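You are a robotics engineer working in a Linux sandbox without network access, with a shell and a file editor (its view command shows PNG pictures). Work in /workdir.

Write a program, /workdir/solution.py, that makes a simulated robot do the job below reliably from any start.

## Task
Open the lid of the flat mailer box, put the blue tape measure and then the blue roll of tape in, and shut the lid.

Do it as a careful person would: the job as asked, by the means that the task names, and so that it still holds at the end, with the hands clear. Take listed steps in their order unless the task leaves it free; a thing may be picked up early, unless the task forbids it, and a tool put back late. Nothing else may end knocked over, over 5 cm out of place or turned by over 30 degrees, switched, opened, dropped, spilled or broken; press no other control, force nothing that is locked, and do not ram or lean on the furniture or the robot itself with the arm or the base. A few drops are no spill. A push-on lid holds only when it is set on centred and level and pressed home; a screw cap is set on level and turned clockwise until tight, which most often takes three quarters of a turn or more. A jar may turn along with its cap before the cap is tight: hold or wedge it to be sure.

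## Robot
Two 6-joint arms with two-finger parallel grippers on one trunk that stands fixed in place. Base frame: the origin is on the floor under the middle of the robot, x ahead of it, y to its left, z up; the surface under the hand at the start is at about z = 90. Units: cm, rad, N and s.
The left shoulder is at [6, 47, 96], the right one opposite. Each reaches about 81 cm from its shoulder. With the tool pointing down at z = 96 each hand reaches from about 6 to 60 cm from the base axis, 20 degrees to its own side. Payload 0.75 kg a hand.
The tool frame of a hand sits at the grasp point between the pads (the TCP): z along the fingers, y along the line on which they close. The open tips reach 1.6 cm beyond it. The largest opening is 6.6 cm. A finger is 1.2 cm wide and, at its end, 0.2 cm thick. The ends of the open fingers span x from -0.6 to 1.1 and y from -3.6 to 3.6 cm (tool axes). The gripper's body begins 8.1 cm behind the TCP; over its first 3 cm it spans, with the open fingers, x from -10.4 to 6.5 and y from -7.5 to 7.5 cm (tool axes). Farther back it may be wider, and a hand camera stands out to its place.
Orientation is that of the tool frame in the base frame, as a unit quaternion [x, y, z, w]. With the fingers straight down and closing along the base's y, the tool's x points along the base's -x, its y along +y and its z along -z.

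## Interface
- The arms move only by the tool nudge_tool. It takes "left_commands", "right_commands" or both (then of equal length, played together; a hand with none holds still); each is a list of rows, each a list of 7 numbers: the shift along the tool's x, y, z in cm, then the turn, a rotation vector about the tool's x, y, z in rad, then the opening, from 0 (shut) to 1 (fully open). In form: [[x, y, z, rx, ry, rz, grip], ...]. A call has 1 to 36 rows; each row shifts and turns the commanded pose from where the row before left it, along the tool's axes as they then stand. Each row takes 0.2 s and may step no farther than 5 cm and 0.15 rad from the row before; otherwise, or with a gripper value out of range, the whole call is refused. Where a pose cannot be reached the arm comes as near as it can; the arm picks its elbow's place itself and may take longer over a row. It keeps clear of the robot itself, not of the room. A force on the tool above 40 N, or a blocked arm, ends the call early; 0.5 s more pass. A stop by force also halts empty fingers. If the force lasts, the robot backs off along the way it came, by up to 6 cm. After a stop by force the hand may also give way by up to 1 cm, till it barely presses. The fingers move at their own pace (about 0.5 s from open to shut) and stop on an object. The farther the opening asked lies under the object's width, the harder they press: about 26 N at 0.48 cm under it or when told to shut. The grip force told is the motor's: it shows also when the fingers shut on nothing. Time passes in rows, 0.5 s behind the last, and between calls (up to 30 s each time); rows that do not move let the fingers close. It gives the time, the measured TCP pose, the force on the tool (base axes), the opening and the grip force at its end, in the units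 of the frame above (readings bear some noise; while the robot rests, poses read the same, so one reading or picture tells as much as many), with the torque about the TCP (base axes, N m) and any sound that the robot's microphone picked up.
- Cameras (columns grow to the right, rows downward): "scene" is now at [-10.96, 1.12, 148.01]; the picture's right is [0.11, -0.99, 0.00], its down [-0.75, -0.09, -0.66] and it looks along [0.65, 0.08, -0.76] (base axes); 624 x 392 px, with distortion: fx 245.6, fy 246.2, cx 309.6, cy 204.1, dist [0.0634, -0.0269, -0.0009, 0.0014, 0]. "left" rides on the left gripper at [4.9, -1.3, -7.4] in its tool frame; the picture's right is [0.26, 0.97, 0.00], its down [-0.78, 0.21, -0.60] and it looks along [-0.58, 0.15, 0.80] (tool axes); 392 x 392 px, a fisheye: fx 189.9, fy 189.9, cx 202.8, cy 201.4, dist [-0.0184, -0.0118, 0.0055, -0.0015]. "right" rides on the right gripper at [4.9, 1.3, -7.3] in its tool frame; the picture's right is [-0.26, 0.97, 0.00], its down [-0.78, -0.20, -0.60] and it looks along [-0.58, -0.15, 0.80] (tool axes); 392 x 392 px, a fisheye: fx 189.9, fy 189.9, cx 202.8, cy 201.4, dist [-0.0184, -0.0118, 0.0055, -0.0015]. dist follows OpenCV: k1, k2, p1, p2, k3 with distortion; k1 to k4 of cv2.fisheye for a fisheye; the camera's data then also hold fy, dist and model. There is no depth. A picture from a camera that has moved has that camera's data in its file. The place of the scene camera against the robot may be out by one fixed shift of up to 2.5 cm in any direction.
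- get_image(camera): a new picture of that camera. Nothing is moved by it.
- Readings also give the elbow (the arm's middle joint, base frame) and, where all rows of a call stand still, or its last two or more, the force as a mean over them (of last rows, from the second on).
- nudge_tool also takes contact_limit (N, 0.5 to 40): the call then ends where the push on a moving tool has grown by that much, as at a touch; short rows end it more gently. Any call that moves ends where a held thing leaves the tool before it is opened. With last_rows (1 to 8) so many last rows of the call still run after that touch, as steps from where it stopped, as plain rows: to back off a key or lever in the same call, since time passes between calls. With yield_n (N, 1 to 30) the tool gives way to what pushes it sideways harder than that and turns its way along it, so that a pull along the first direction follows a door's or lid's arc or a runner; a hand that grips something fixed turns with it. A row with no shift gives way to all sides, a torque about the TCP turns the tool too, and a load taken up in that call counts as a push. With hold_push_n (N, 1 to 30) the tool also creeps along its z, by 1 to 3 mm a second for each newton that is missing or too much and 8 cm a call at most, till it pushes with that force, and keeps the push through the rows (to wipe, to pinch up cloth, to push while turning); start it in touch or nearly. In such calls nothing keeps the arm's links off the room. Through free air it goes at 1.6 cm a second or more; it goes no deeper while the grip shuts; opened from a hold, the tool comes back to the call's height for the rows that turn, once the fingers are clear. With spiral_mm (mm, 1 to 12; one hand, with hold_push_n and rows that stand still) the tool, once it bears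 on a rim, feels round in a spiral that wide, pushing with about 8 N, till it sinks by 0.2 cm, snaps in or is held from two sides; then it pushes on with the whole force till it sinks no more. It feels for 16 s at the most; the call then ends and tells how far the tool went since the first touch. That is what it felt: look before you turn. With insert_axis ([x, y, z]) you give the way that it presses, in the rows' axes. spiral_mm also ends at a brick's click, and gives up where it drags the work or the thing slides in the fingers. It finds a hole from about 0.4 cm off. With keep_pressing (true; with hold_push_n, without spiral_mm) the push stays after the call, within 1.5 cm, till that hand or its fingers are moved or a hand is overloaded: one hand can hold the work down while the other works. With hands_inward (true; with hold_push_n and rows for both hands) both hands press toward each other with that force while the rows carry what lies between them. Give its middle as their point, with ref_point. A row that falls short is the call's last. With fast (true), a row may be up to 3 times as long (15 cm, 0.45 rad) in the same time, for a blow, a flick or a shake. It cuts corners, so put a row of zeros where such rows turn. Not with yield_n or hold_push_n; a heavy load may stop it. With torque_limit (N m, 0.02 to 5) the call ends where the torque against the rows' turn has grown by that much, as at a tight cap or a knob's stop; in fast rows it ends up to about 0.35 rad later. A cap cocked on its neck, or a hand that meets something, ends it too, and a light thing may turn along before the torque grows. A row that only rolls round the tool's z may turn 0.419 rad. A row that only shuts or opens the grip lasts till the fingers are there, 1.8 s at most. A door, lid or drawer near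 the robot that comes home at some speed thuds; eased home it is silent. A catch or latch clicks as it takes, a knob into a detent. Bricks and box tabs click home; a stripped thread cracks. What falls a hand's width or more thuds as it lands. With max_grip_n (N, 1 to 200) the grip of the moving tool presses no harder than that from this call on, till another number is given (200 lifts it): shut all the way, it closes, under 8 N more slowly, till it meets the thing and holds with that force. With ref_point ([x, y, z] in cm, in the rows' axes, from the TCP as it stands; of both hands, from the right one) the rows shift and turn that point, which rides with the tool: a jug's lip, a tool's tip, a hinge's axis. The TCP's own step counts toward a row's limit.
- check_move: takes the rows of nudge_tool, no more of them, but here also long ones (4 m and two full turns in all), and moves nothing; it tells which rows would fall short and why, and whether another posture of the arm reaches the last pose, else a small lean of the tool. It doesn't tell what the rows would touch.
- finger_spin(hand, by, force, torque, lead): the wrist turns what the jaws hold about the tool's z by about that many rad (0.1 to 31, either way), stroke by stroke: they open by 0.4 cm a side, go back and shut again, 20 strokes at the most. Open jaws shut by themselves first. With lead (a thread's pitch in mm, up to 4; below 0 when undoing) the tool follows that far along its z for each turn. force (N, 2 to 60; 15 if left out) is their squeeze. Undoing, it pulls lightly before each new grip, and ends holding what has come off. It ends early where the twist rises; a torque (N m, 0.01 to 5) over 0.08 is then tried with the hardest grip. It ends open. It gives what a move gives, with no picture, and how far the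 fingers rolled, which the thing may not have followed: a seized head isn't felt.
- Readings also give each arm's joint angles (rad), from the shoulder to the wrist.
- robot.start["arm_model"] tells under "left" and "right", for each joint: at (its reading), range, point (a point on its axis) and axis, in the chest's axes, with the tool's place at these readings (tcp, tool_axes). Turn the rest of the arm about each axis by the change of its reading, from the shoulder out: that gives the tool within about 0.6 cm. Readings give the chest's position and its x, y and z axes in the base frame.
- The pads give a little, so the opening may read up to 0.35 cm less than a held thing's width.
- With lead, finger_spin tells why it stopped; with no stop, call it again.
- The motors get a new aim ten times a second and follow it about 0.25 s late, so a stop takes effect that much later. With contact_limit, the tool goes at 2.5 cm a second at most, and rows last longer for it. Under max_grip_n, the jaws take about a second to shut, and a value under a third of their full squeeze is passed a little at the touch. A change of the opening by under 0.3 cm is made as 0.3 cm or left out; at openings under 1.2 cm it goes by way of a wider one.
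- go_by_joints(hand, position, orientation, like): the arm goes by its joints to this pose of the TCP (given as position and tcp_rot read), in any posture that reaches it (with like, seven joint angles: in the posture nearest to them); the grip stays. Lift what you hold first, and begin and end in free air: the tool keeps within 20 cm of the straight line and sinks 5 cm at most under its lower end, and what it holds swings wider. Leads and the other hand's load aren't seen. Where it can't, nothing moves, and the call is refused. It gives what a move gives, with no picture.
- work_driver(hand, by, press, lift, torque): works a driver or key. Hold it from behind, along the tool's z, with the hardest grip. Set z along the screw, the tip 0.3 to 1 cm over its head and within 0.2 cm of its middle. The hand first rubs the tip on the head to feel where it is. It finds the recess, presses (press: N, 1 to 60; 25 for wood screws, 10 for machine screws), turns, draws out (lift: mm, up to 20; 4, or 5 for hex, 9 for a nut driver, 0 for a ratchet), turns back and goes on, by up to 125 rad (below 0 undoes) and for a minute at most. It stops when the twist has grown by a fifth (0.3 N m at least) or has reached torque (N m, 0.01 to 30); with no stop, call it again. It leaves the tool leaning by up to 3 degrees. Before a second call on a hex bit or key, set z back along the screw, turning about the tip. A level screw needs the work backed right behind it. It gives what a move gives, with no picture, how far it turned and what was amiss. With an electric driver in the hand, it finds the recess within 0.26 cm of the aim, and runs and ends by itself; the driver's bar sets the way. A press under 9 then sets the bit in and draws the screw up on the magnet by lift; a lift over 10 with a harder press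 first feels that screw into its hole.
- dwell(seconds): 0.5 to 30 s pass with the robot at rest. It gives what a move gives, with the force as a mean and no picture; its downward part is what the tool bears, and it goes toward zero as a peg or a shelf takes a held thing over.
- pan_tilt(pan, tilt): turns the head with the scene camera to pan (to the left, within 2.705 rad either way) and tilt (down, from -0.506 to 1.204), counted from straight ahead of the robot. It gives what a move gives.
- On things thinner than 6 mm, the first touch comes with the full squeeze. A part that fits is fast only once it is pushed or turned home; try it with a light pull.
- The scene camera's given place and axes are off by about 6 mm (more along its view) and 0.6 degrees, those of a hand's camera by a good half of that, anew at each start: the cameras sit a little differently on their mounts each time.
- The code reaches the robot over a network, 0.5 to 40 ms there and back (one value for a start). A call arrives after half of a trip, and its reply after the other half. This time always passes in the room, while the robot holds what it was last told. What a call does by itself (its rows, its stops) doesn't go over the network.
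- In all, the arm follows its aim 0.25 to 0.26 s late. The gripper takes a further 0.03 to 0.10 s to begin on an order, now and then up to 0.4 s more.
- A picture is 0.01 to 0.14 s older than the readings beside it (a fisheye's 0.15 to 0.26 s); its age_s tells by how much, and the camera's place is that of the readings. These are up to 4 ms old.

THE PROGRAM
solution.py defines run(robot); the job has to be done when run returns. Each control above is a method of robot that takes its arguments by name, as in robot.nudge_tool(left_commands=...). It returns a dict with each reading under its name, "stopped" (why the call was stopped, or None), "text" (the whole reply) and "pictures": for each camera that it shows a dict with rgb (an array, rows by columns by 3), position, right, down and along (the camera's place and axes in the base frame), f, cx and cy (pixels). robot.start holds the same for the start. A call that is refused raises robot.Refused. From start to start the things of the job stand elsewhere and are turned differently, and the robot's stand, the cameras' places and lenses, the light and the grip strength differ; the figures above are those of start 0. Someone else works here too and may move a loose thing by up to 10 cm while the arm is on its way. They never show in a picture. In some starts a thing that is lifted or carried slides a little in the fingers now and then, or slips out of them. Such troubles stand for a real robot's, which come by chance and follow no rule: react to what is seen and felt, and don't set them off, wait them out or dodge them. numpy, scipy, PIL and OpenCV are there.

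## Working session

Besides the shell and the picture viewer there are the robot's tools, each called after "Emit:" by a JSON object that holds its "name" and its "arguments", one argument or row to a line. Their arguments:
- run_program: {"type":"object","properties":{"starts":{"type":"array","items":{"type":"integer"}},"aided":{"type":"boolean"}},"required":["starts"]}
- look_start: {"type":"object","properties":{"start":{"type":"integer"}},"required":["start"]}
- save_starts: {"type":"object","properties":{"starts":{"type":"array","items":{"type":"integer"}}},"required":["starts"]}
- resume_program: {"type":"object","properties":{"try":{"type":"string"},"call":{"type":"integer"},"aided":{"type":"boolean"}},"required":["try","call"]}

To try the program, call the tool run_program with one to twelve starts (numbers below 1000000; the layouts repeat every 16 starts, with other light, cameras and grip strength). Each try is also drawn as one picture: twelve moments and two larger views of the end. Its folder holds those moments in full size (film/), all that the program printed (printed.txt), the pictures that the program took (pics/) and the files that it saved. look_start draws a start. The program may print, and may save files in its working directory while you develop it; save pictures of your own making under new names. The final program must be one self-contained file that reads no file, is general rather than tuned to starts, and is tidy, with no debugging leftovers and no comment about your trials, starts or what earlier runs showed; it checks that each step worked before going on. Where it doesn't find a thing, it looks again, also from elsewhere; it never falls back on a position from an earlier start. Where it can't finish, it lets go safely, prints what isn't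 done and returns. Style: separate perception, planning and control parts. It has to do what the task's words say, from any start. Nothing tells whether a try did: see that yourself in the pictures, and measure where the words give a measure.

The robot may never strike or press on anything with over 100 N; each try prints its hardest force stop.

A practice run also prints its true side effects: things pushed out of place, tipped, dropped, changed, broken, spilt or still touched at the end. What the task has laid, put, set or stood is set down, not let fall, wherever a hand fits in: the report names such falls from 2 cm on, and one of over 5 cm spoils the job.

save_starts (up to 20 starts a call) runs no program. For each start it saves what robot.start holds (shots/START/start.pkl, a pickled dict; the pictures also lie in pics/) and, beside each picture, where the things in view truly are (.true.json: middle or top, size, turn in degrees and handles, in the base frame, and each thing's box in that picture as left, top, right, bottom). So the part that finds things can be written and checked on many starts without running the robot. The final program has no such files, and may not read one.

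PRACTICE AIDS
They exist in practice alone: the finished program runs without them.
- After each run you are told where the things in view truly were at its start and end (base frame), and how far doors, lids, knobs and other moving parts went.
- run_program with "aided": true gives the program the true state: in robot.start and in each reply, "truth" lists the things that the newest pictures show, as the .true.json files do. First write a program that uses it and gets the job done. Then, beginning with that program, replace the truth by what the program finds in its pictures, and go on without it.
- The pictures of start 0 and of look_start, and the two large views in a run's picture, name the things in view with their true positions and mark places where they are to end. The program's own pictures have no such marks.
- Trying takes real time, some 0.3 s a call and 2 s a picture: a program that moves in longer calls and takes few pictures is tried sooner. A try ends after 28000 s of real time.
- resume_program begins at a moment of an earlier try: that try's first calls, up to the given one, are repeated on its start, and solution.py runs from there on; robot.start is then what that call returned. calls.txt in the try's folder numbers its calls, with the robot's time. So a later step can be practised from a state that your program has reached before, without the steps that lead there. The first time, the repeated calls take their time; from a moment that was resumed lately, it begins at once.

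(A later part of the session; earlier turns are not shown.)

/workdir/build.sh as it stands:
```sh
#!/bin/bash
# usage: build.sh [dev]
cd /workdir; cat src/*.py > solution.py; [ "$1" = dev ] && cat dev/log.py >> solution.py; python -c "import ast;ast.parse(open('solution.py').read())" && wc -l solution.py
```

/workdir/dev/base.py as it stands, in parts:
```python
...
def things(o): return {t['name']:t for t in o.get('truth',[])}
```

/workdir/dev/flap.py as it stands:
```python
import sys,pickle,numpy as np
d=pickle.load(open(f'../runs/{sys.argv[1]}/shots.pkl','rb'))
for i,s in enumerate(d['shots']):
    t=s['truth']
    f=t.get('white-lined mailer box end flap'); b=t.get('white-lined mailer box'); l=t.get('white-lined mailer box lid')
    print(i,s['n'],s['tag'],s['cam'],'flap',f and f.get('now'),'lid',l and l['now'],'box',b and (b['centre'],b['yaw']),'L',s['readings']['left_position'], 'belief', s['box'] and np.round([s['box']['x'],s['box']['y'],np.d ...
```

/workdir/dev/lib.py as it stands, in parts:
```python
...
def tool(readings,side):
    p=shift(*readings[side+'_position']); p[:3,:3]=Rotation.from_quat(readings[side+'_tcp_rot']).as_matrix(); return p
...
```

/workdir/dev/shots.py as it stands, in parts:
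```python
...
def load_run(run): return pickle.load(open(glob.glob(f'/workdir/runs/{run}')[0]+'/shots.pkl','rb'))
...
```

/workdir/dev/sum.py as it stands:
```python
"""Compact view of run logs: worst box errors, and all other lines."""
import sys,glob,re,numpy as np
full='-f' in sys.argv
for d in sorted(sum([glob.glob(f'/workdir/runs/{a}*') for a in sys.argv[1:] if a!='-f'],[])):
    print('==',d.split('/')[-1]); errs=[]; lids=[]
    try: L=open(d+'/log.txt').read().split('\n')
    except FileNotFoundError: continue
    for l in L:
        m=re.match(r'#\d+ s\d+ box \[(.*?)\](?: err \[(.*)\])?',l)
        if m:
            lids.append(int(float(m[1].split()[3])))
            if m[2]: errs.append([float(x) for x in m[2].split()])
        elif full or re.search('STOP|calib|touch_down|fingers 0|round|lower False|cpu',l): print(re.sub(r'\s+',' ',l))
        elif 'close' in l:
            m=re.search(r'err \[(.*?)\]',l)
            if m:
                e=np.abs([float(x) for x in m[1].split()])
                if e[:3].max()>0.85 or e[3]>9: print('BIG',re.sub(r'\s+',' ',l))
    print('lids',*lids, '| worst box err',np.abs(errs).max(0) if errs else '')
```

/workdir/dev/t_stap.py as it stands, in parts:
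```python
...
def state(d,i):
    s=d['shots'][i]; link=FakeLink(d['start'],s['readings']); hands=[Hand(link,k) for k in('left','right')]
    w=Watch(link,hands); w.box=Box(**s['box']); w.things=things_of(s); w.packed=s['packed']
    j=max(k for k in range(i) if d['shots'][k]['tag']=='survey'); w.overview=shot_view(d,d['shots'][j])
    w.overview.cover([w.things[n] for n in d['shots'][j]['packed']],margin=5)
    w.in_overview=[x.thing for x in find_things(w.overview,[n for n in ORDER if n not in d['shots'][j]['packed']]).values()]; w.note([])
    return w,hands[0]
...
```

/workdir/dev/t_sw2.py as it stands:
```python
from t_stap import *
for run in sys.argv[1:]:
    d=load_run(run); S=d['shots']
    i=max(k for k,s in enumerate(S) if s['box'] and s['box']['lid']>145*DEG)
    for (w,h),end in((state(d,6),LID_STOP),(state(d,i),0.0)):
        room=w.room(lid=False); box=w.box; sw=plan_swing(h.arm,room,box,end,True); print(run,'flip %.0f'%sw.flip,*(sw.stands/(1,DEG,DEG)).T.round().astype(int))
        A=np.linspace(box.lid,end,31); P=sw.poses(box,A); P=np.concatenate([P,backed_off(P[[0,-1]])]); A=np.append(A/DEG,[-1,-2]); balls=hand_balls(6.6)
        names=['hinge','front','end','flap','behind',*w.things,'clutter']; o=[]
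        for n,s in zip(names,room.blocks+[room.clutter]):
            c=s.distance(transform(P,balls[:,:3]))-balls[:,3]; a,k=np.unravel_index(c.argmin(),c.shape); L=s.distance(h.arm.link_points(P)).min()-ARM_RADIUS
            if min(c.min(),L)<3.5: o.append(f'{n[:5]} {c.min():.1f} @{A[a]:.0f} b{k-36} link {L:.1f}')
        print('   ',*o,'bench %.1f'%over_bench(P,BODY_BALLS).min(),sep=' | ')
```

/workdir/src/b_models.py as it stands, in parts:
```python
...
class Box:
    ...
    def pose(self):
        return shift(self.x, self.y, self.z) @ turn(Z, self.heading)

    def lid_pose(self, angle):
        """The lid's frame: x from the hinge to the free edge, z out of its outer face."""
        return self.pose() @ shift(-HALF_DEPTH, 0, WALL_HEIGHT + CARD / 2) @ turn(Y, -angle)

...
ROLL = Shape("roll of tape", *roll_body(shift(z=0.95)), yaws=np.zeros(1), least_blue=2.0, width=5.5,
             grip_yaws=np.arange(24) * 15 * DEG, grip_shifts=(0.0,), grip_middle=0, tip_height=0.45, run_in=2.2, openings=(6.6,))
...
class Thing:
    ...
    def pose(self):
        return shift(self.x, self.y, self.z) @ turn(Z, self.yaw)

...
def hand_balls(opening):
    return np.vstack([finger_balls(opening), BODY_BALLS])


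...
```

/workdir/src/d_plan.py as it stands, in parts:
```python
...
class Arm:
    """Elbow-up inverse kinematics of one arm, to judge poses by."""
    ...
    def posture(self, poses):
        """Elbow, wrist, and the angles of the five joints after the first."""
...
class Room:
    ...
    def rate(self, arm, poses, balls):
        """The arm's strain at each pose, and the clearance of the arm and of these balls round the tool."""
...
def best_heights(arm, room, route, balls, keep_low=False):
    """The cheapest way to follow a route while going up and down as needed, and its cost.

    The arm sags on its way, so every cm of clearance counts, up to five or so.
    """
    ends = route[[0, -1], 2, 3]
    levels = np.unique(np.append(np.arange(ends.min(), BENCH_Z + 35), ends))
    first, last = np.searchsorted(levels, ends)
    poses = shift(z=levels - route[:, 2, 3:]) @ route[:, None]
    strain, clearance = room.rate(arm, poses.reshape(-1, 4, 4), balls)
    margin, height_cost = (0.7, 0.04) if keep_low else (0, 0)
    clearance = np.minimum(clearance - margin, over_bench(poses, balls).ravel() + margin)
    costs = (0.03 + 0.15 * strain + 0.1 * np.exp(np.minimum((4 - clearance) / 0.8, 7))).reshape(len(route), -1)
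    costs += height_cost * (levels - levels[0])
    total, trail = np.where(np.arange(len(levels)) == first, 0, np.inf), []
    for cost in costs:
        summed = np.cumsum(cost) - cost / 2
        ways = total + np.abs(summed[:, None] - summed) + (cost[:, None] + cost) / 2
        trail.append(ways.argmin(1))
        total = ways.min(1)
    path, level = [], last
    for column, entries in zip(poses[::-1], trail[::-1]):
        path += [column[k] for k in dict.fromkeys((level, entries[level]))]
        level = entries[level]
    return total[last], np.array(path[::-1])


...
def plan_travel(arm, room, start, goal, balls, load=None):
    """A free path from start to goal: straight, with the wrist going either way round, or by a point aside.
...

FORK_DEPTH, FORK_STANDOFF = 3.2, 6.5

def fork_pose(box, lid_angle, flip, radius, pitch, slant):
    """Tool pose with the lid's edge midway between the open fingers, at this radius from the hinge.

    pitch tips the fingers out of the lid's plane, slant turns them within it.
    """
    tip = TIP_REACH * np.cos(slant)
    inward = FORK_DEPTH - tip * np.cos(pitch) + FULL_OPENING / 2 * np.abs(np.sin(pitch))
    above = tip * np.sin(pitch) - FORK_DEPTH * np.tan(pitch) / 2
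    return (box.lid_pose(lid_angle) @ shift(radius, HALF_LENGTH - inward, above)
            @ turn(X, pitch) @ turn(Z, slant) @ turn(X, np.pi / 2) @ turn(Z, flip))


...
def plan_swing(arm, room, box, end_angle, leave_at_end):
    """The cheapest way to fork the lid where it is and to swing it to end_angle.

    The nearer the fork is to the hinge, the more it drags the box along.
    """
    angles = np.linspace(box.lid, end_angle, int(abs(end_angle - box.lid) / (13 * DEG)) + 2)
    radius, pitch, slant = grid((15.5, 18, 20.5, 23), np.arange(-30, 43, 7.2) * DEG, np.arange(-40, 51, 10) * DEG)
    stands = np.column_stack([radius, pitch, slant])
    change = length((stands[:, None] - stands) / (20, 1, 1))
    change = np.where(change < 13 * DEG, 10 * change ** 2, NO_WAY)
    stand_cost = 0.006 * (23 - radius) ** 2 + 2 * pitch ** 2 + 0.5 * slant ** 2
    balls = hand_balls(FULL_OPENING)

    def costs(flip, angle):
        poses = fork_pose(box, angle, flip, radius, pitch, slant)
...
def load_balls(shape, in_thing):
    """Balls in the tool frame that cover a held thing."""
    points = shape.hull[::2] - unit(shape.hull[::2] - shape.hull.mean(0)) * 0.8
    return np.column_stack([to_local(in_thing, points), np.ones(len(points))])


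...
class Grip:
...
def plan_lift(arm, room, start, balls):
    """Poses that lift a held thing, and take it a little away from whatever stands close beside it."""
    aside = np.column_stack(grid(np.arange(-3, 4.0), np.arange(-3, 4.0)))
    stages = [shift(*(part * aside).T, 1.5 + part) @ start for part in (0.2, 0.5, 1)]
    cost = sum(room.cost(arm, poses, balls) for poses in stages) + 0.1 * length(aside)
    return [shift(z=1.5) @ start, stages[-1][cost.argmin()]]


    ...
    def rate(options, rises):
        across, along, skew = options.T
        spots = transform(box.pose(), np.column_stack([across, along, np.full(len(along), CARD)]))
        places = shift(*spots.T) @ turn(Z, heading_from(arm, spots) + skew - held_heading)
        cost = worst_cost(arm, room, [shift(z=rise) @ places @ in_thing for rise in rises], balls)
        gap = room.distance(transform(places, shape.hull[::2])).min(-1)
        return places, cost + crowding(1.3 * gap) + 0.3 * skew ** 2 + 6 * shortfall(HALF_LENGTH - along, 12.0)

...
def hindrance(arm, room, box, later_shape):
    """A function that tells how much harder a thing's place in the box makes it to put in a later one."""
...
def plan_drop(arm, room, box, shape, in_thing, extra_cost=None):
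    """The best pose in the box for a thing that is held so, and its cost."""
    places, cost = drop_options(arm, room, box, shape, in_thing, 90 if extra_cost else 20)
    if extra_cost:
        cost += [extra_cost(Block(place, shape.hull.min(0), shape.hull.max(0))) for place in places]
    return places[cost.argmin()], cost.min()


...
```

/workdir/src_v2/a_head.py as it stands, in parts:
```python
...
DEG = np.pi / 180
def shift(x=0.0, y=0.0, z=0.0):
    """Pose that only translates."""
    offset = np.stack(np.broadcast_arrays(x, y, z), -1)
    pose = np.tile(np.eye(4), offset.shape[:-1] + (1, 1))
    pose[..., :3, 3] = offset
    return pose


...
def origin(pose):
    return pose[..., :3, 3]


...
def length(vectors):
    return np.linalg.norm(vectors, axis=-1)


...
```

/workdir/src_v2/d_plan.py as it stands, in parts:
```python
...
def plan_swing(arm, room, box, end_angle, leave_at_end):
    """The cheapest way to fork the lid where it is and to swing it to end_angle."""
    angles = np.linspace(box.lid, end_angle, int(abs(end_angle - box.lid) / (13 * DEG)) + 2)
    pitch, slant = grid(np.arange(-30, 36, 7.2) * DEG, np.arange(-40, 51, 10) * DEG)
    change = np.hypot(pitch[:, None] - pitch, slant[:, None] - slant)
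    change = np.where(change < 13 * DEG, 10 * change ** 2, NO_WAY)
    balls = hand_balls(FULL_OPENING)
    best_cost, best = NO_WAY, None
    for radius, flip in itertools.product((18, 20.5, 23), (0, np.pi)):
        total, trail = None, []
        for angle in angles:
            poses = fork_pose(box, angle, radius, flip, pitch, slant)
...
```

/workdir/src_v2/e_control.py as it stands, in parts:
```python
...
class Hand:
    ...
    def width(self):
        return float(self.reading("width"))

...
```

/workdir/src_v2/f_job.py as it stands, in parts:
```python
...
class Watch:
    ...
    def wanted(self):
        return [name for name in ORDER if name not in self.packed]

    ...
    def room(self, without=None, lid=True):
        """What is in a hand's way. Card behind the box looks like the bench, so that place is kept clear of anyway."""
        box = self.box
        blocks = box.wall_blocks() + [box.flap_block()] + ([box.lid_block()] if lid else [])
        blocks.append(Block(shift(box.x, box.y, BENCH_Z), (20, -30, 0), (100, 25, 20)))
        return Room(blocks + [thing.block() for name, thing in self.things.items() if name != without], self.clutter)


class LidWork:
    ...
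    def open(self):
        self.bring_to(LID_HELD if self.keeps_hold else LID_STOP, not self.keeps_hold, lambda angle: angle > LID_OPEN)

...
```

```bash
cd /workdir/dev && python sum.py -f 024_start223 024_start229 | cut -c1-260; python flap.py 024_start223 | awk '{print $1,$2,$3,$6,$8,$10,$11,$12,$13,$15,$16,$17}' | sed -n '6,16p;26,45p'
```

```text
== 024_start223
#2 s0 find_box [ 48.5 -17.8 -5.4 0. ] err [ 1.1 -2.2 0.6 0. ] offset [ 0. 0. -1.1]
#3 s1 survey roll [50.9 18.9 90. 0. ] err [ 0.6 -2.2 0. 0. ] tape [33. 23.3 90. 54. ] err [ 0.8 -2.1 0. -2. ]
#6 s2 calibrate True [ 47.5 -15.7 -5.4 0. ] err [ 0.1 -0.1 0.6 0. ] offset [-1. 2.1 -1.1]
#10 s4 survey roll [50. 21.1 90. 0. ] err [-0.3 -0. 0. 0. ] tape [32. 25.4 90. 52.6] err [-0.2 -0. 0. -3.4]
 #21 STOP stopped in row 3 (left hand): the force on the tool passed its limit at 40 N (the readings are from after the stop); the commanded pose is now the measured one 
#30 s8 forked left 3.141592653589793 [16 16 18 20 23 23 23 23 23 23 23 23 23] [ 35 28 20 13 6 -1 -1 -1 -1 -8 -16 -23 -30] [ 10 0 0 0 0 0 0 0 0 0 0 -10 -10]
#46 s16 survey roll [50. 21. 90. 0.] err [-0.3 -0.1 0. 0. ] tape [32.1 25.4 90. 54.3] err [-0.1 0. 0. -1.7]
#50 s17 close tape [32. 25.7 90.9 56.3] err [-0.2 0.3 0.9 0.3] hand [ 33.7 28. 104.7]
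#53 s18 close tape [32.2 25.8 91.2 58.8] err [-0. 0.4 1.2 2.8] hand [ 32.4 26.2 101. ]
#57 s18 lower True [ 0. -0. 1.1] [1.2 1.3 5.9]
#61 s18 fingers 0 3.21 at [32.4 26. 96.1] lean 44
#68 s19 touch_down [ 0.3 -0. 1.8] aim [0. 0. 0.2] [ 13.5 -15.8 17. ]
#74 s20 touch_down [ 0.4 -0.1 1.5] aim [-0. -0. 0.2] [ 14.6 -17.3 14.8]
#75 s20 fingers 5.25 5.28 at [45.1 -9.8 97. ] lean 45
#78 s21 close tape [ 45.1 -10.8 90.6 115.3] err [-0.4 -0.4 0.2 2.3] hand [ 44.4 -9.5 106.1]
#82 s23 survey roll [49.9 21.1 90. 0. ] err [-0.4 -0. 0. 0. ]
#85 s24 close roll [50.3 20.8 90.3 0. ] err [-0. -0.3 0.3 0. ] hand [ 44.7 21.1 100.3]
#89 s25 close roll [50.2 20.9 90.5 0. ] err [-0.1 -0.2 0.5 0. ] hand [47.6 20.9 95.6]
#91 s25 lower True [ 0.5 -0.1 0.6] [ 0.7 -2.3 6.7]
#96 s25 fingers 0 5.7 at [49.7 20.9 92.9] lean 45
#104 s26 touch_down [ 0.3 -0.2 0.4] aim [ 0. -0. -1.2] [11.3 -9.2 10.8]
#105 s26 fingers 6.6 6.6 at [51.7 -4.9 93.2] lean 46
#108 s27 close roll [ 51.6 -5.4 90.8 -63.9] err [-0.4 0. 0.4 0. ] hand [ 51.5 -4.7 101. ]
#109 s27 fingers 6.6 6.6 at [ 51.5 -4.7 101. ] lean 44
#118 s29 forked left 3.141592653589793 [23 23 23 23 23 23 23 23 20 18 16 16 16] [-23 -16 -8 -1 -1 -1 -1 6 13 13 20 28 28] [-20 -20 -10 0 0 0 0 10 10 10 10 10 20]
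cpu 86

lids 0 0 0 0 0 18 51 85 127 150 149 150 150 150 149 149 150 150 128 96 55 21 0 0 | worst box err [0.6 0.5 1.3 2.4]
== 024_start229
#2 s0 find_box [42.2 -9.5 7.6 0. ] err [-1.5 0.1 0.6 0. ] offset [0. 0. 0.1]
#3 s1 survey tape [41.7 20. 90. 89.1] err [-0.9 0.2 0. -3.9]
#6 s2 calibrate True [44. -9.7 7.6 0. ] err [ 0.3 -0.1 0.6 0. ] offset [ 1.7 -0.2 0.1]
#10 s4 survey tape [ 43.5 19.9 90. -89.5] err [ 0.9 0.1 0. -2.5]
#16 s6 forked left 3.141592653589793 [18 18 20 20 20 20 20 20 20 20 20 20 18] [ 42 35 28 20 13 6 -1 -1 -8 -16 -23 -30 -30] [10 0 0 0 0 0 0 0 0 0 0 0 0]
#32 s14 survey tape [ 43.5 19.9 90. -89.6] err [ 0.9 0.1 0. -2.6]
#35 s15 close tape [ 43.3 19.3 90.3 -82.4] err [ 0.7 -0.5 0.3 4.6] hand [ 43.6 18.4 104.4]
#41 s16 close tape [ 43.3 19.3 90.4 -81.5] err [ 0.7 -0.5 0.4 5.5] hand [ 43.1 19.2 100.2]
#46 s16 lower True [-0. 0.1 -0.2] [ 13.7 -12.6 4.2]
#48 s16 fingers 0 3.17 at [43.2 19.3 95.2] lean 21
 #51 STOP stopped in row 31 (left hand): the force on the tool passed its limit at 40 N (the readings are from after the stop); the commanded pose is now the measured one 
#58 s17 touch_down [-0.1 0.2 -0.3] aim [-0. 0. -1.2] [ 11.8 -12.5 18.5]
#59 s17 fingers 6.6 6.57 at [43.1 19.4 94.8] lean 19
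#63 s19 survey tape [ 43.8 19.9 90. -85.9] err [ 0.7 -0. 0. -0.9]
#66 s20 close tape [ 43.8 19.4 90.3 -80.5] err [ 0.7 -0.5 0.3 4.5] hand [ 43.5 19.8 105.1]
#70 s21 close tape [ 43.7 19.4 90.4 -79.5] err [ 0.6 -0.5 0.4 5.5] hand [ 43.7 19.7 100. ]
#72 s21 lower True [0.1 0.1 0.7] [ 3.7 -1.3 7.2]
#75 s21 fingers 0 3.17 at [43.8 19.5 95.3] lean 9
#83 s22 touch_down [ 0.1 -0.1 0.5] aim [-0. -0. 0.2] [ 12.4 -13.5 13.7]
#84 s22 fingers 5.25 5.26 at [36. 3.4 95.6] lean 10
#87 s23 close tape [35.7 3.3 90.6 86.6] err [-0.5 -0.3 0.2 3.6] hand [ 35.8 3.6 105.6]
#91 s25 survey roll [50.8 23.1 90. 0. ] err [ 0.4 -0. 0. 0. ]
#94 s26 close roll [50.6 22.4 90.4 0. ] err [ 0.2 -0.7 0.4 0. ] hand [46.7 25.7 99.6]
#99 s27 close roll [50.3 22.5 90.4 0. ] err [-0.1 -0.6 0.4 0. ] hand [48.5 23.6 95.4]
#104 s27 lower True [-0.1 0. 1. ] [ 4.7 -1.6 7.1]
#112 s27 fingers 0 5.02 at [50.2 22.6 92.7] lean 28
#121 s28 touch_down [ 0.3 -0.2 0.3] aim [ 0. -0. -1.2] [ 10.6 -13.1 14.3]
#122 s28 fingers 6.6 6.57 at [47.6 0.6 92.4] lean 29
#125 s29 close roll [ 47.4 0. 91. -18.2] err [-0.5 -0.7 0.6 0. ] hand [ 47.5 0.7 100.3]
#126 s29 fingers 6.6 6.57 at [ 47.5 0.6 100.4] lean 27
#136 s31 forked left 0 [20 23 23 23 23 23 23 23 23 23 23 23 20] [-8 -8 -8 -1 -1 -1 -1 -1 -1 -1 -1 -1 6] [10 10 10 10 10 10 10 10 10 10 10 10 10]
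cpu 106

lids 0 0 0 23 51 84 120 149 149 150 149 149 150 150 150 149 150 127 95 54 22 0 0 | worst box err [0.4 0.4 2.  7.1]
5 12 follow_box 43.0 -0.0 ([47.4, -15.6, 94.4], 84.0) [30.34, 46.81, 115.63]
6 15 follow_box 43.0 -0.0 ([47.4, -15.6, 94.4], 84.0) [50.49, 5.77, 102.44]
7 23 follow_box 43.0 -0.0 ([47.7, -18.8, 94.4], 84.0) [50.91, 5.78, 105.1]
8 25 follow_box 43.0 -0.0 ([47.7, -18.8, 94.4], 84.0) [50.13, 3.45, 102.99]
9 32 follow_box 43.0 18.5 ([49.0, -19.2, 94.4], 81.0) [52.19, -1.37, 106.25]
10 34 follow_box 43.0 52.9 ([50.0, -19.6, 94.4], 78.0) [49.26, 0.01, 116.92]
11 36 follow_box 43.0 84.6 ([50.0, -19.6, 94.4], 78.0) [38.58, 1.88, 120.02]
12 38 follow_box 43.0 130.1 ([50.0, -19.6, 94.4], 78.0) [27.8, 3.02, 117.17]
13 40 follow_box 43.0 150.0 ([50.0, -19.6, 94.4], 78.0) [19.93, 3.81, 109.08]
14 42 follow_box 43.0 150.0 ([50.0, -19.6, 94.4], 78.0) [21.57, 9.06, 112.67]
15 45 follow_box 43.0 150.0 ([50.0, -19.6, 94.4], 78.0) [29.65, 47.2, 115.77]
25 89 look_closely 43.0 150.0 ([49.7, -19.4, 94.4], 79.0) [47.59, 20.93, 95.64]
26 97 follow_box 43.0 150.0 ([49.7, -19.4, 94.4], 79.0) [49.67, 20.9, 92.94]
27 108 look_closely 43.0 150.0 ([49.7, -19.4, 94.4], 79.0) [51.54, -4.72, 100.96]
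28 112 follow_box 43.0 150.0 ([49.7, -19.4, 94.4], 79.0) [30.44, 47.17, 115.6]
29 115 follow_box 43.0 150.0 ([49.7, -19.4, 94.4], 79.0) [19.41, 10.84, 114.21]
30 120 follow_box 43.0 127.7 ([49.7, -19.4, 94.4], 79.0) [27.71, 4.01, 118.9]
31 122 follow_box 43.0 95.9 ([49.7, -19.4, 94.4], 79.0) [39.76, 1.76, 121.93]
32 124 follow_box 43.0 53.0 ([49.7, -19.4, 94.4], 79.0) [50.82, -0.42, 117.59]
33 126 follow_box 43.0 20.8 ([49.7, -19.4, 94.4], 79.0) [53.04, -1.78, 106.98]
34 128 follow_box 43.0 -0.0 ([49.6, -19.4, 94.4], 79.0) [54.28, -2.88, 98.86]
35 130 follow_box 43.0 -0.0 ([49.6, -19.3, 94.4], 79.0) [53.02, 2.69, 99.52]
```

```bash
cd /workdir/dev && cat > t_229.py <<'EOF'
from t_stap import *
d=load_run(sys.argv[1]); i=int(sys.argv[2]); w,h=state(d,i); name=w.wanted()[0]; t=w.things[name]; in_thing=np.linalg.inv(t.pose())@h.pose(); room=w.room(without=name)
print(w.box, d['shots'][i]['truth']['white-lined mailer box'])
place,_=plan_drop(h.arm,room,w.box,t.shape,in_thing,hindrance(h.arm,room,w.box,ROLL) if name!=ROLL.name else None)
load=load_balls(t.shape,in_thing); allb=np.vstack([hand_balls(h.width()),load])
lift=plan_lift(h.arm,room,h.pose(),allb); goal=shift(z=3)@place@in_thing
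path=plan_travel(h.arm,room,lift[-1],goal,hand_balls(h.width()),load)
st,cl=room.rate(h.arm,path,allb); J=h.arm.posture(path)[2]
for k in range(0,len(path),2): print(k,origin(path[k]),'strain %.1f clear %.1f'%(st[k],cl[k]),J[k])
EOF
python t_229.py 024_start229 17; sed -n 47,60p ../runs/024_start229/calls.txt; ls ../runs/024_start229/film
```

```text
Box(x=np.float64(44.51104192829001), y=np.float64(-10.588696216756116), heading=np.float64(0.07903076079683699), lid=np.float64(2.6179938779914944), z=np.float64(90.0)) {'name': 'white-lined mailer box', 'centre': [44.5, -10.2, 94.4], 'size': [42.0, 29.0, 8.8], 'yaw': 95.0, 'tilt': 0, 'foot_top_z': [90.0, 98.8]}
0 [43.16 19.32 98.13] strain 0.2 clear 4.1 [ 0.6   0.99  0.23  1.84 -2.42]
2 [43.01 18.7  98.67] strain 0.1 clear 5.0 [ 0.6   0.98  0.22  1.84 -2.35]
4 [42.86 18.08 99.67] strain 0.0 clear 5.5 [ 0.6   0.94  0.21  1.86 -2.27]
6 [42.56 16.84 99.67] strain 0.0 clear 5.7 [ 0.59  0.94  0.19  1.83 -2.14]
8 [42.26 15.6  99.67] strain 0.0 clear 5.6 [ 0.59  0.94  0.17  1.8  -2.01]
10 [41.96 14.36 99.67] strain 0.0 clear 5.4 [ 0.58  0.94  0.15  1.77 -1.87]
12 [41.67 13.13 99.67] strain 0.0 clear 5.1 [ 0.58  0.94  0.13  1.74 -1.74]
14 [41.37 11.89 99.67] strain 0.0 clear 5.1 [ 0.58  0.94  0.12  1.7  -1.6 ]
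16 [41.07 10.65 99.67] strain 0.0 clear 5.2 [ 0.58  0.94  0.1   1.67 -1.46]
18 [40.77  9.41 99.67] strain 0.0 clear 5.4 [ 0.57  0.94  0.09  1.63 -1.32]
20 [40.47  8.17 99.67] strain 0.0 clear 5.7 [ 0.57  0.95  0.07  1.59 -1.19]
22 [40.17  6.93 99.67] strain 0.0 clear 6.1 [ 0.57  0.95  0.06  1.55 -1.05]
24 [39.87  5.69 99.67] strain 0.0 clear 5.6 [ 0.57  0.95  0.05  1.51 -0.91]
26 [39.57  4.45 99.67] strain 0.0 clear 5.1 [ 0.57  0.96  0.04  1.47 -0.77]
28 [39.28  3.21 99.67] strain 0.0 clear 4.8 [ 0.57  0.96  0.03  1.42 -0.63]
30 [39.13  2.59 98.67] strain 0.0 clear 4.6 [ 0.57  0.99  0.03  1.37 -0.56]
32 [38.83  1.36 98.67] strain 0.0 clear 4.4 [ 0.57  1.    0.02  1.32 -0.42]
34 [38.53  0.12 98.67] strain 0.0 clear 4.3 [ 0.58  1.    0.02  1.28 -0.28]
36 [38.23 -1.12 98.67] strain 0.0 clear 4.3 [ 0.58  1.    0.01  1.23 -0.14]
38 [38.08 -1.74 98.13] strain 0.0 clear 4.3 [ 0.58  1.02  0.01  1.19 -0.07]
47 129.7 s nudge_tool
48 131.2 s nudge_tool
49 131.2 s get_image
50 134.0 s nudge_tool
51 141.8 s nudge_tool
52 143.5 s nudge_tool
53 150.4 s nudge_tool
54 151.2 s nudge_tool
55 152.9 s nudge_tool
56 153.8 s nudge_tool
57 154.8 s nudge_tool
58 155.7 s nudge_tool
59 156.7 s nudge_tool
60 158.6 s nudge_tool
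00_0s.png
01_27s.png
02_48s.png
03_63s.png
04_96s.png
05_131s.png
06_182s.png
07_218s.png
08_270s.png
09_322s.png
10_329s.png
11_349s.png
```

```bash
cd /workdir && cat > solution.py <<'EOF'
def run(robot):
    s = robot.start
    print({k: v for k, v in s.items() if k.startswith('left') or k == 'text'})
    robot.get_image(camera="scene")
    robot.get_image(camera="left")
    print(robot.dwell(seconds=0.5)["left_force"])
EOF
```

```text
(no output)
```

Emit:
{"name": "resume_program", "arguments": {
  "try": "024_start229",
  "call": 51
}}

```text
start 229: the program ran to its end; ended at 143 s after 3 calls; force stops 1, the hardest at 40 N; side effects: tape measure is still touched; picture: runs/025_start229/film.png
truly, at the start (base frame, cm): white-lined mailer box lid middle [43.7, -9.6, 99.0], turned to -0.0 degrees (shut 0.0, open 150.0); tape measure middle [42.6, 19.8, 93.3], turned 93.0 degrees; white-lined mailer box middle [43.7, -9.6, 94.4], turned 97.0 degrees; insulating tape roll middle [50.4, 23.1, 90.9], turned -23.0 degrees; staple gun lever middle [59.8, 35.6, 103.2], turned to -0.0 degrees (shut 0.0, open 22.0); tape gun middle [47.6, -69.9, 93.3], turned -86.0 degrees; cable reel fourth socket flap middle [61.8, 64.4, 106.4], turned to 0.0 degrees (shut 0.0, open 95.0); tape gun tape roll middle [54.8, -63.8, 92.8], turned to 0.1 degrees (shut 0.0, open 360.0); staple gun middle [59.5, 33.6, 96.1], turned -99.0 degrees; cable reel first socket flap middle [65.4, 60.3, 109.6], turned to 0.0 degrees (shut 0.0, open 95.0); cable reel third socket flap middle [63.8, 62.0, 100.9], turned to -0.0 degrees (shut 0.0, open 95.0); cable reel second socket flap middle [67.5, 58.0, 104.1], turned to -0.0 degrees (shut 0.0, open 95.0);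 white-lined mailer box end flap middle [29.3, 12.1, 94.6], turned to 43.0 degrees (shut 0.0, open 120.0); tape gun pressure roller middle [52.0, -75.3, 93.6], turned to -0.0 degrees (shut 0.0, open 360.0); staple gun magazine slider middle [57.9, 23.4, 91.6], slid to 0.0 (shut 0.0, open 9.0); tape gun middle [68.8, -48.6, 93.3], turned -112.0 degrees
truly, at the end (base frame, cm): white-lined mailer box lid middle [17.5, -12.7, 106.2], turned to 150.0 degrees (shut 0.0, open 150.0); tape measure middle [41.4, 6.1, 94.9], turned -31.0 degrees; white-lined mailer box middle [44.5, -10.2, 94.4], turned 95.0 degrees; insulating tape roll middle [50.4, 23.1, 90.9], turned -23.0 degrees; white-lined mailer box end flap middle [30.7, 11.9, 94.6], turned to 43.0 degrees (shut 0.0, open 120.0); staple gun magazine slider middle [57.9, 23.4, 91.6], slid to 0.0 (shut 0.0, open 9.0); staple gun middle [59.5, 33.6, 96.1], turned -99.0 degrees; staple gun lever middle [59.8, 35.6, 103.2], turned to -0.0 degrees (shut 0.0, open 22.0); marker cap middle [47.8, -86.0, 91.0], turned -84.0 degrees; order box long front flap middle [65.4, -20.0, 104.6], turned to 108.0 degrees (shut 0.0, open 190.0); sachet middle [47.8, -94.5, 90.8]; order box short left flap middle [75.0, -7.3, 104.2], turned to 102.0 degrees (shut 0.0, open 190.0); tape gun middle [47.6, -69.9, 93.3], turned -86.0 degrees; sachet middle [41.4, -111.4, 90.8]; tape gun pressure roller middle [52.0, -75.3, 93.6], turned to -0.0 degrees (shut 0.0, open 360.0); marker pen middle [53.2, -85.4, 90.8], turned -84.0 degrees
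truly, parts that move: white-lined mailer box lid turns from 0 (shut) to 150 (open) degrees: -0 at the start, -0 to 150 on the way, 150 at the end; staple gun lever turns from 0 (shut) to 22 (open) degrees: -0 at the start, -0 to -0 on the way, -0 at the end; cable reel fourth socket flap turns from 0 (shut) to 95 (open) degrees: 0 at the start, 0 to 0 on the way, 0 at the end; tape gun tape roll turns from 0 (shut) to 360 (open) degrees: 0.1 at the start, 0.1 to 0.1 on the way, 0.1 at the end; cable reel first socket flap turns from 0 (shut) to 95 (open) degrees: 0 at the start, 0 to 0 on the way, 0 at the end; cable reel third socket flap turns from 0 (shut) to 95 (open) degrees: -0 at the start, -0 to -0 on the way, -0 at the end; cable reel second socket flap turns from 0 (shut) to 95 (open) degrees: -0 at the start, -0 to -0 on the way, -0 at the end; white-lined mailer box end flap turns from 0 (shut) to 120 (open) degrees: 43 at the start, 43 to 43 on the way, 43 at the end
{'text': "clock: 141.8\nleft_position: [42.03, 5.5, 97.31]\nleft_tcp_rot: [0.22, 0.974, -0.028, -0.033]\nleft_force: [-3.4, 3.0, -0.5]\nleft_torque: [0.03, 0.09, -0.07]\nleft_width: 3.17\nleft_grasp_force: 24.1\nleft_joint angles: [0.826, 0.806, 0.0, 0.607, 0.086, 1.752, 0.393]\nleft_elbow: [23.51, 28.1, 112.49]\nright_position: [20.02, -88.12, 112.33]\nright_tcp_rot: [0.572, 0.82, 0.01, -0.005]\nright_force: [0.4, 1.0, 0.2]\nright_torque: [-0.02, -0.02, 0.0]\nright_width: 6.59\nright_grasp_force: 0.1\nright_joint angles: [-1.246, 0.337, 0.0, 0.895, 0.01, 1.929, -0.026]\nright_elbow: [11.01, -61.7, 122.29]\nleft joints allow a turn about the tool's z of: [3.316, -2.618]\nchest position: [0.01, -0.01, 95.99]\nchest axes: [[1.0, 0.0, 0.0], [0.0, 1.0, 0.0], [0.0, 0.0, 1.0]]\nhead pan, tilt: [0.002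, 0.801]\nstops so far: 1, the hardest at 40 N\nstopped in row 31 (left hand): the force on the tool passed its limit at 40 N (the readings are from after the stop); the commanded pose is now the measured one", 'left_position': [42.03, 5.5, 97.31], 'left_tcp_rot': [0.22, 0.974, -0.028, -0.033], 'left_force': [-3.4, 3.0, -0.5], 'left_torque': [0.03, 0.09, -0.07], 'left_width': 3.17, 'left_grasp_force': 24.1, 'left_joint angles': [0.826, 0.806, 0.0, 0.607, 0.086, 1.752, 0.393], 'left_elbow': [23.51, 28.1, 112.49], "left joints allow a turn about the tool's z of": [3.316, -2.618]}
[21.3, -24.5, 11.6]
```

```bash
cd /workdir/dev && cat > t_fric.py <<'EOF'
from shots import *
R=[]
for f in sorted(glob.glob('/workdir/runs/0[12]*/shots.pkl')):
    d=pickle.load(open(f,'rb')); arm=Arm('left',d['start'])
    for s in d['shots']:
        r=s['readings']; P=tool(r,'left'); _,wr,_=arm.posture(P)
        R.append((r['left_joint angles'][3],length(np.array(r['left_force'])),arm.upper+arm.fore-length(wr-arm.shoulder),r['left_joint angles'][5],r['left_width']<6.2))
R=np.array(R); print(arm.upper,arm.fore,arm.hand,arm.elbow_zero,arm.limits)
for lo in np.arange(0.3,1.5,0.1):
    m=(R[:,0]>=lo)&(R[:,0]<lo+.1)
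    if m.any(): print('%.1f n %3d slack %.1f force mean %.0f p90 %.0f max %.0f'%(lo,m.sum(),R[m,2].mean(),R[m,1].mean(),np.percentile(R[m,1],90),R[m,1].max()))
EOF
python t_fric.py; grep -h "touch_down" ../runs/0[12]*/log.txt | sed 's/.*\[\(.*\)\]$/\1/' | awk '{printf "%.0f ", sqrt($1*$1+$2*$2+$3*$3)}' | fold -w 200; grep -l "limit at 40" ../runs/*/log.txt
```

```text
30.5852006696049 30.003738100443424 19.98030530297273 0.19580125151200667 [[-1.82  1.22]
 [ 0.03  3.11]
 [-3.05  3.05]
 [-1.83  2.2 ]
 [-3.05  3.05]]
0.5 n   9 slack 0.9 force mean 31 p90 33 max 34
0.6 n   8 slack 1.6 force mean 20 p90 31 max 33
0.7 n  25 slack 2.5 force mean 28 p90 33 max 34
0.8 n  45 slack 3.2 force mean 20 p90 29 max 31
0.9 n  31 slack 4.2 force mean 12 p90 21 max 27
1.0 n  14 slack 5.4 force mean 13 p90 23 max 26
1.1 n  19 slack 6.8 force mean 15 p90 25 max 27
1.2 n  31 slack 8.2 force mean 13 p90 23 max 25
1.3 n  37 slack 9.8 force mean 15 p90 22 max 23
1.4 n  43 slack 11.6 force mean 12 p90 21 max 22
24 17 24 21 21 22 18 21 20 22 22 23 12 12 18 16 23 15 21 21 24 25 14 19 24 21 22 21 10 20 23 22 23 24 15 21 20 23 24 24 27 23 22 7 10 19 10 20 23 19 22 25 12 23 9 19 20 20 20 20 20 14 16 22 20 21 24 1
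6 22 20 20 22 20 10 12 18 15 13 16 17 14 10 23 12 23 27 26 15 22 23 21 21 20 21 22 16 21 16 16 27 27 18 25 23 22 ../runs/007_start3/log.txt
../runs/007_start8/log.txt
../runs/024_start223/log.txt
../runs/024_start229/log.txt
```

```bash
cd /workdir && python - <<'EOF'
p='src/d_plan.py'; s=open(p).read()
s=s.replace("np.arange(-30, 43, 7.2) * DEG","np.arange(-30, 36, 7.2) * DEG")
s=s.replace("FORK_DEPTH, FORK_STANDOFF = 3.2, 6.5","FORK_DEPTH, FORK_STANDOFF, SAG = 3.2, 6.5, 0.6")
s=s.replace("""    pitch tips the fingers out of the lid's plane, slant turns them within it.
""","""    pitch tips the fingers out of the lid's plane, slant turns them within it. The pose is a little high,
    as the fingers hang lower than they are read, and the upper one must not press on the lid.
""")
s=s.replace("    return (box.lid_pose(lid_angle) @ shift(radius,","    return (shift(z=SAG) @ box.lid_pose(lid_angle) @ shift(radius,")
s=s.replace("0.03 + 0.15 * strain","0.03 + 0.5 * strain")
open(p,'w').write(s)
EOF
cd dev && python t_sw2.py 019_start85 023_start209 020_start82 021_start92 024_start223 020_start94 020_start93 024_start217| cut -c1-190; python t_229.py 024_start229 17 | awk 'NR%3==0'
```

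```text
019_start85 flip 3 [16 16 18 20 23 23 23 23 23 23 23 23 23] [ 35  28  20  13   6  -1  -1  -1  -8 -16 -23 -30 -30] [10  0  0  0  0  0  0  0  0  0  0  0 10]
    | tape  1.7 @0 b-11 link 10.7 | clutt 2.9 @0 b12 link 10.8 | bench 8.0
019_start85 flip 0 [20 20 23 23 23 23 23 23 23 23 23 23 23] [-16  -8  -8  -1  -1  -1  -1  -1  -1  -1  -1  -1   6] [10 10 10 10 10 10 10 10 10 10 10 10 10]
    | bench 2.8
023_start209 flip 0 [16 16 18 20 20 20 20 20 20 20 20 20 18] [28 20 20 13  6 -1 -1 -1 -1 -1 -1 -1 -1] [10 10 10 10 10 10 10 10 10 10 10 20 20]
    | flap 2.1 @0 b12 link 11.2 | clutt 2.8 @-1 b10 link 6.0 | bench 6.8
023_start209 flip 0 [18 20 20 20 20 20 20 20 20 20 18 18 16] [-1 -1 -1 -1 -1 -1 -1 -1 -1 -1  6  6  6] [20 20 20 10  0  0  0  0  0  0  0  0  0]
    | flap 2.2 @0 b12 link 13.0 | clutt 2.1 @-2 b10 link 3.3 | bench 2.8
020_start82 flip 3 [18 18 20 23 23 23 23 23 23 23 23 23 23] [ 35  28  20  13   6  -1  -1  -1  -1  -8 -16 -23 -30] [  0   0   0   0   0   0   0   0   0   0   0 -10 -10]
    | behin 2.3 @0 b12 link 11.7 | tape  2.1 @0 b9 link 10.1 | clutt 2.5 @-1 b12 link 5.9 | bench 8.2
020_start82 flip 0 [20 23 23 23 23 23 23 23 23 23 23 23 23] [-8 -8 -1 -1 -1 -1 -1 -1 -1 -1 -1 -1  6] [10 10 10 10 10 10 10 10 10 10 10 10 20]
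    | flap 2.7 @0 b12 link 12.4 | bench 2.7
021_start92 flip 0 [23 23 23 23 23 23 23 23 23 23 23 23 23] [13  6 -1 -1 -1 -1 -1 -1 -1 -1 -1 -1 -1] [20 20 20 20 20 20 20 20 20 20 20 20 20]
    | flap 2.9 @0 b12 link 12.4 | roll  2.0 @0 b0 link 9.0 | clutt 2.3 @-1 b10 link 5.4 | bench 3.9
021_start92 flip 0 [23 23 23 23 23 23 23 23 23 23 23 23 20] [-8 -8 -1 -1 -1 -1 -1 -1 -1 -1 -1 -1  6] [20 10 10 10 10 10 10 10 10 10 10 10 10]
    | flap 2.7 @0 b12 link 13.7 | bench 2.8
024_start223 flip 3 [16 16 18 20 23 23 23 23 23 23 23 23 23] [ 35  28  20  13   6  -1  -1  -1  -1  -1  -8 -16 -23] [ 20  10  10  10  10   0   0   0   0   0 -10 -10 -10]
    | flap 3.1 @0 b11 link 9.7 | clutt 2.3 @0 b12 link 7.4 | bench 7.6
024_start223 flip 3 [23 23 23 23 23 23 23 23 20 18 16 16 16] [-23 -16  -8  -1  -1  -1  -1   6  13  13  20  28  28] [-20 -20 -10   0   0   0   0  10  10  10  10  10  20]
    | flap 2.4 @0 b11 link 9.2 | roll  2.6 @0 b-31 link 18.8 | clutt 1.6 @-2 b4 link 3.6 | bench 6.4
020_start94 flip 0 [23 23 23 23 23 23 23 23 23 23 23 23 23] [ 6  6 -1 -1 -1 -1 -1 -1 -1 -1 -1 -8 -8] [20 20 20 10 10 10 10 10 10 10 10 10 10]
    | flap 2.7 @0 b12 link 12.4 | roll  2.7 @-1 b0 link 6.3 | clutt 1.7 @-1 b10 link 3.3 | bench 2.7
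020_start94 flip 0 [23 23 23 23 23 23 23 23 23 23 23 23 23] [-8 -8 -8 -1 -1 -1 -1 -1 -1 -1  6  6  6] [10 10 10 10 10 10 10 10 10 10 10 20 20]
    | flap 2.7 @0 b12 link 12.4 | clutt 2.6 @-2 b10 link 4.7 | bench 2.7
020_start93 flip 0 [23 23 23 23 23 23 23 23 23 23 23 23 23] [13  6  6 -1 -1 -1 -1 -1 -1 -1 -1 -8 -8] [20 20 10 10 10 10 10 10 10 10 10 10 10]
    | flap 2.9 @0 b12 link 12.4 | roll  2.0 @0 b0 link 8.4 | clutt 1.8 @-1 b10 link 3.9 | bench 3.9
020_start93 flip 0 [23 23 23 23 23 23 23 23 23 23 23 23 23] [-8 -8 -1 -1 -1 -1 -1 -1 -1 -1  6  6  6] [10 10 10 10 10 10 10 10 10 10 10 20 20]
    | flap 2.7 @0 b12 link 12.4 | clutt 2.0 @-2 b10 link 4.7 | bench 2.7
024_start217 flip 3 [18 20 20 23 23 23 23 23 23 23 23 23 23] [ 28  20  13   6  -1  -1  -1  -1  -1  -8 -16 -23 -30] [ 10  10  10  10   0   0   0   0   0   0   0 -10 -10]
    | clutt 2.9 @-1 b12 link 3.3 | bench 6.7
024_start217 flip 3 [23 23 23 23 23 23 23 23 23 20 18 18 18] [-23 -16  -8  -1  -1  -1  -1  -1  -1   6  13  20  28] [-10 -10 -10   0   0   0   0   0  10  10  10  10  10]
    | clutt 2.4 @-2 b16 link 2.1 | bench 6.7
2 [42.86 18.08 98.67] strain 0.0 clear 5.4 [ 0.59  0.97  0.21  1.83 -2.28]
8 [42.11 14.98 99.67] strain 0.0 clear 5.5 [ 0.59  0.94  0.16  1.79 -1.94]
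14 [41.22 11.27 99.67] strain 0.0 clear 5.1 [ 0.58  0.94  0.11  1.68 -1.53]
20 [40.32  7.55 99.67] strain 0.0 clear 5.9 [ 0.57  0.95  0.07  1.57 -1.12]
26 [39.43  3.83 99.67] strain 0.0 clear 4.9 [ 0.57  0.96  0.04  1.44 -0.7 ]
32 [38.68  0.74 98.67] strain 0.0 clear 4.3 [ 0.57  1.    0.02  1.3  -0.35]
38 [37.93 -2.36 98.13] strain 0.0 clear 4.0 [ 0.59  1.02  0.01  1.17 -0.  ]
```

```bash
cd /workdir && ./build.sh dev
```

```text
1647 solution.py
```

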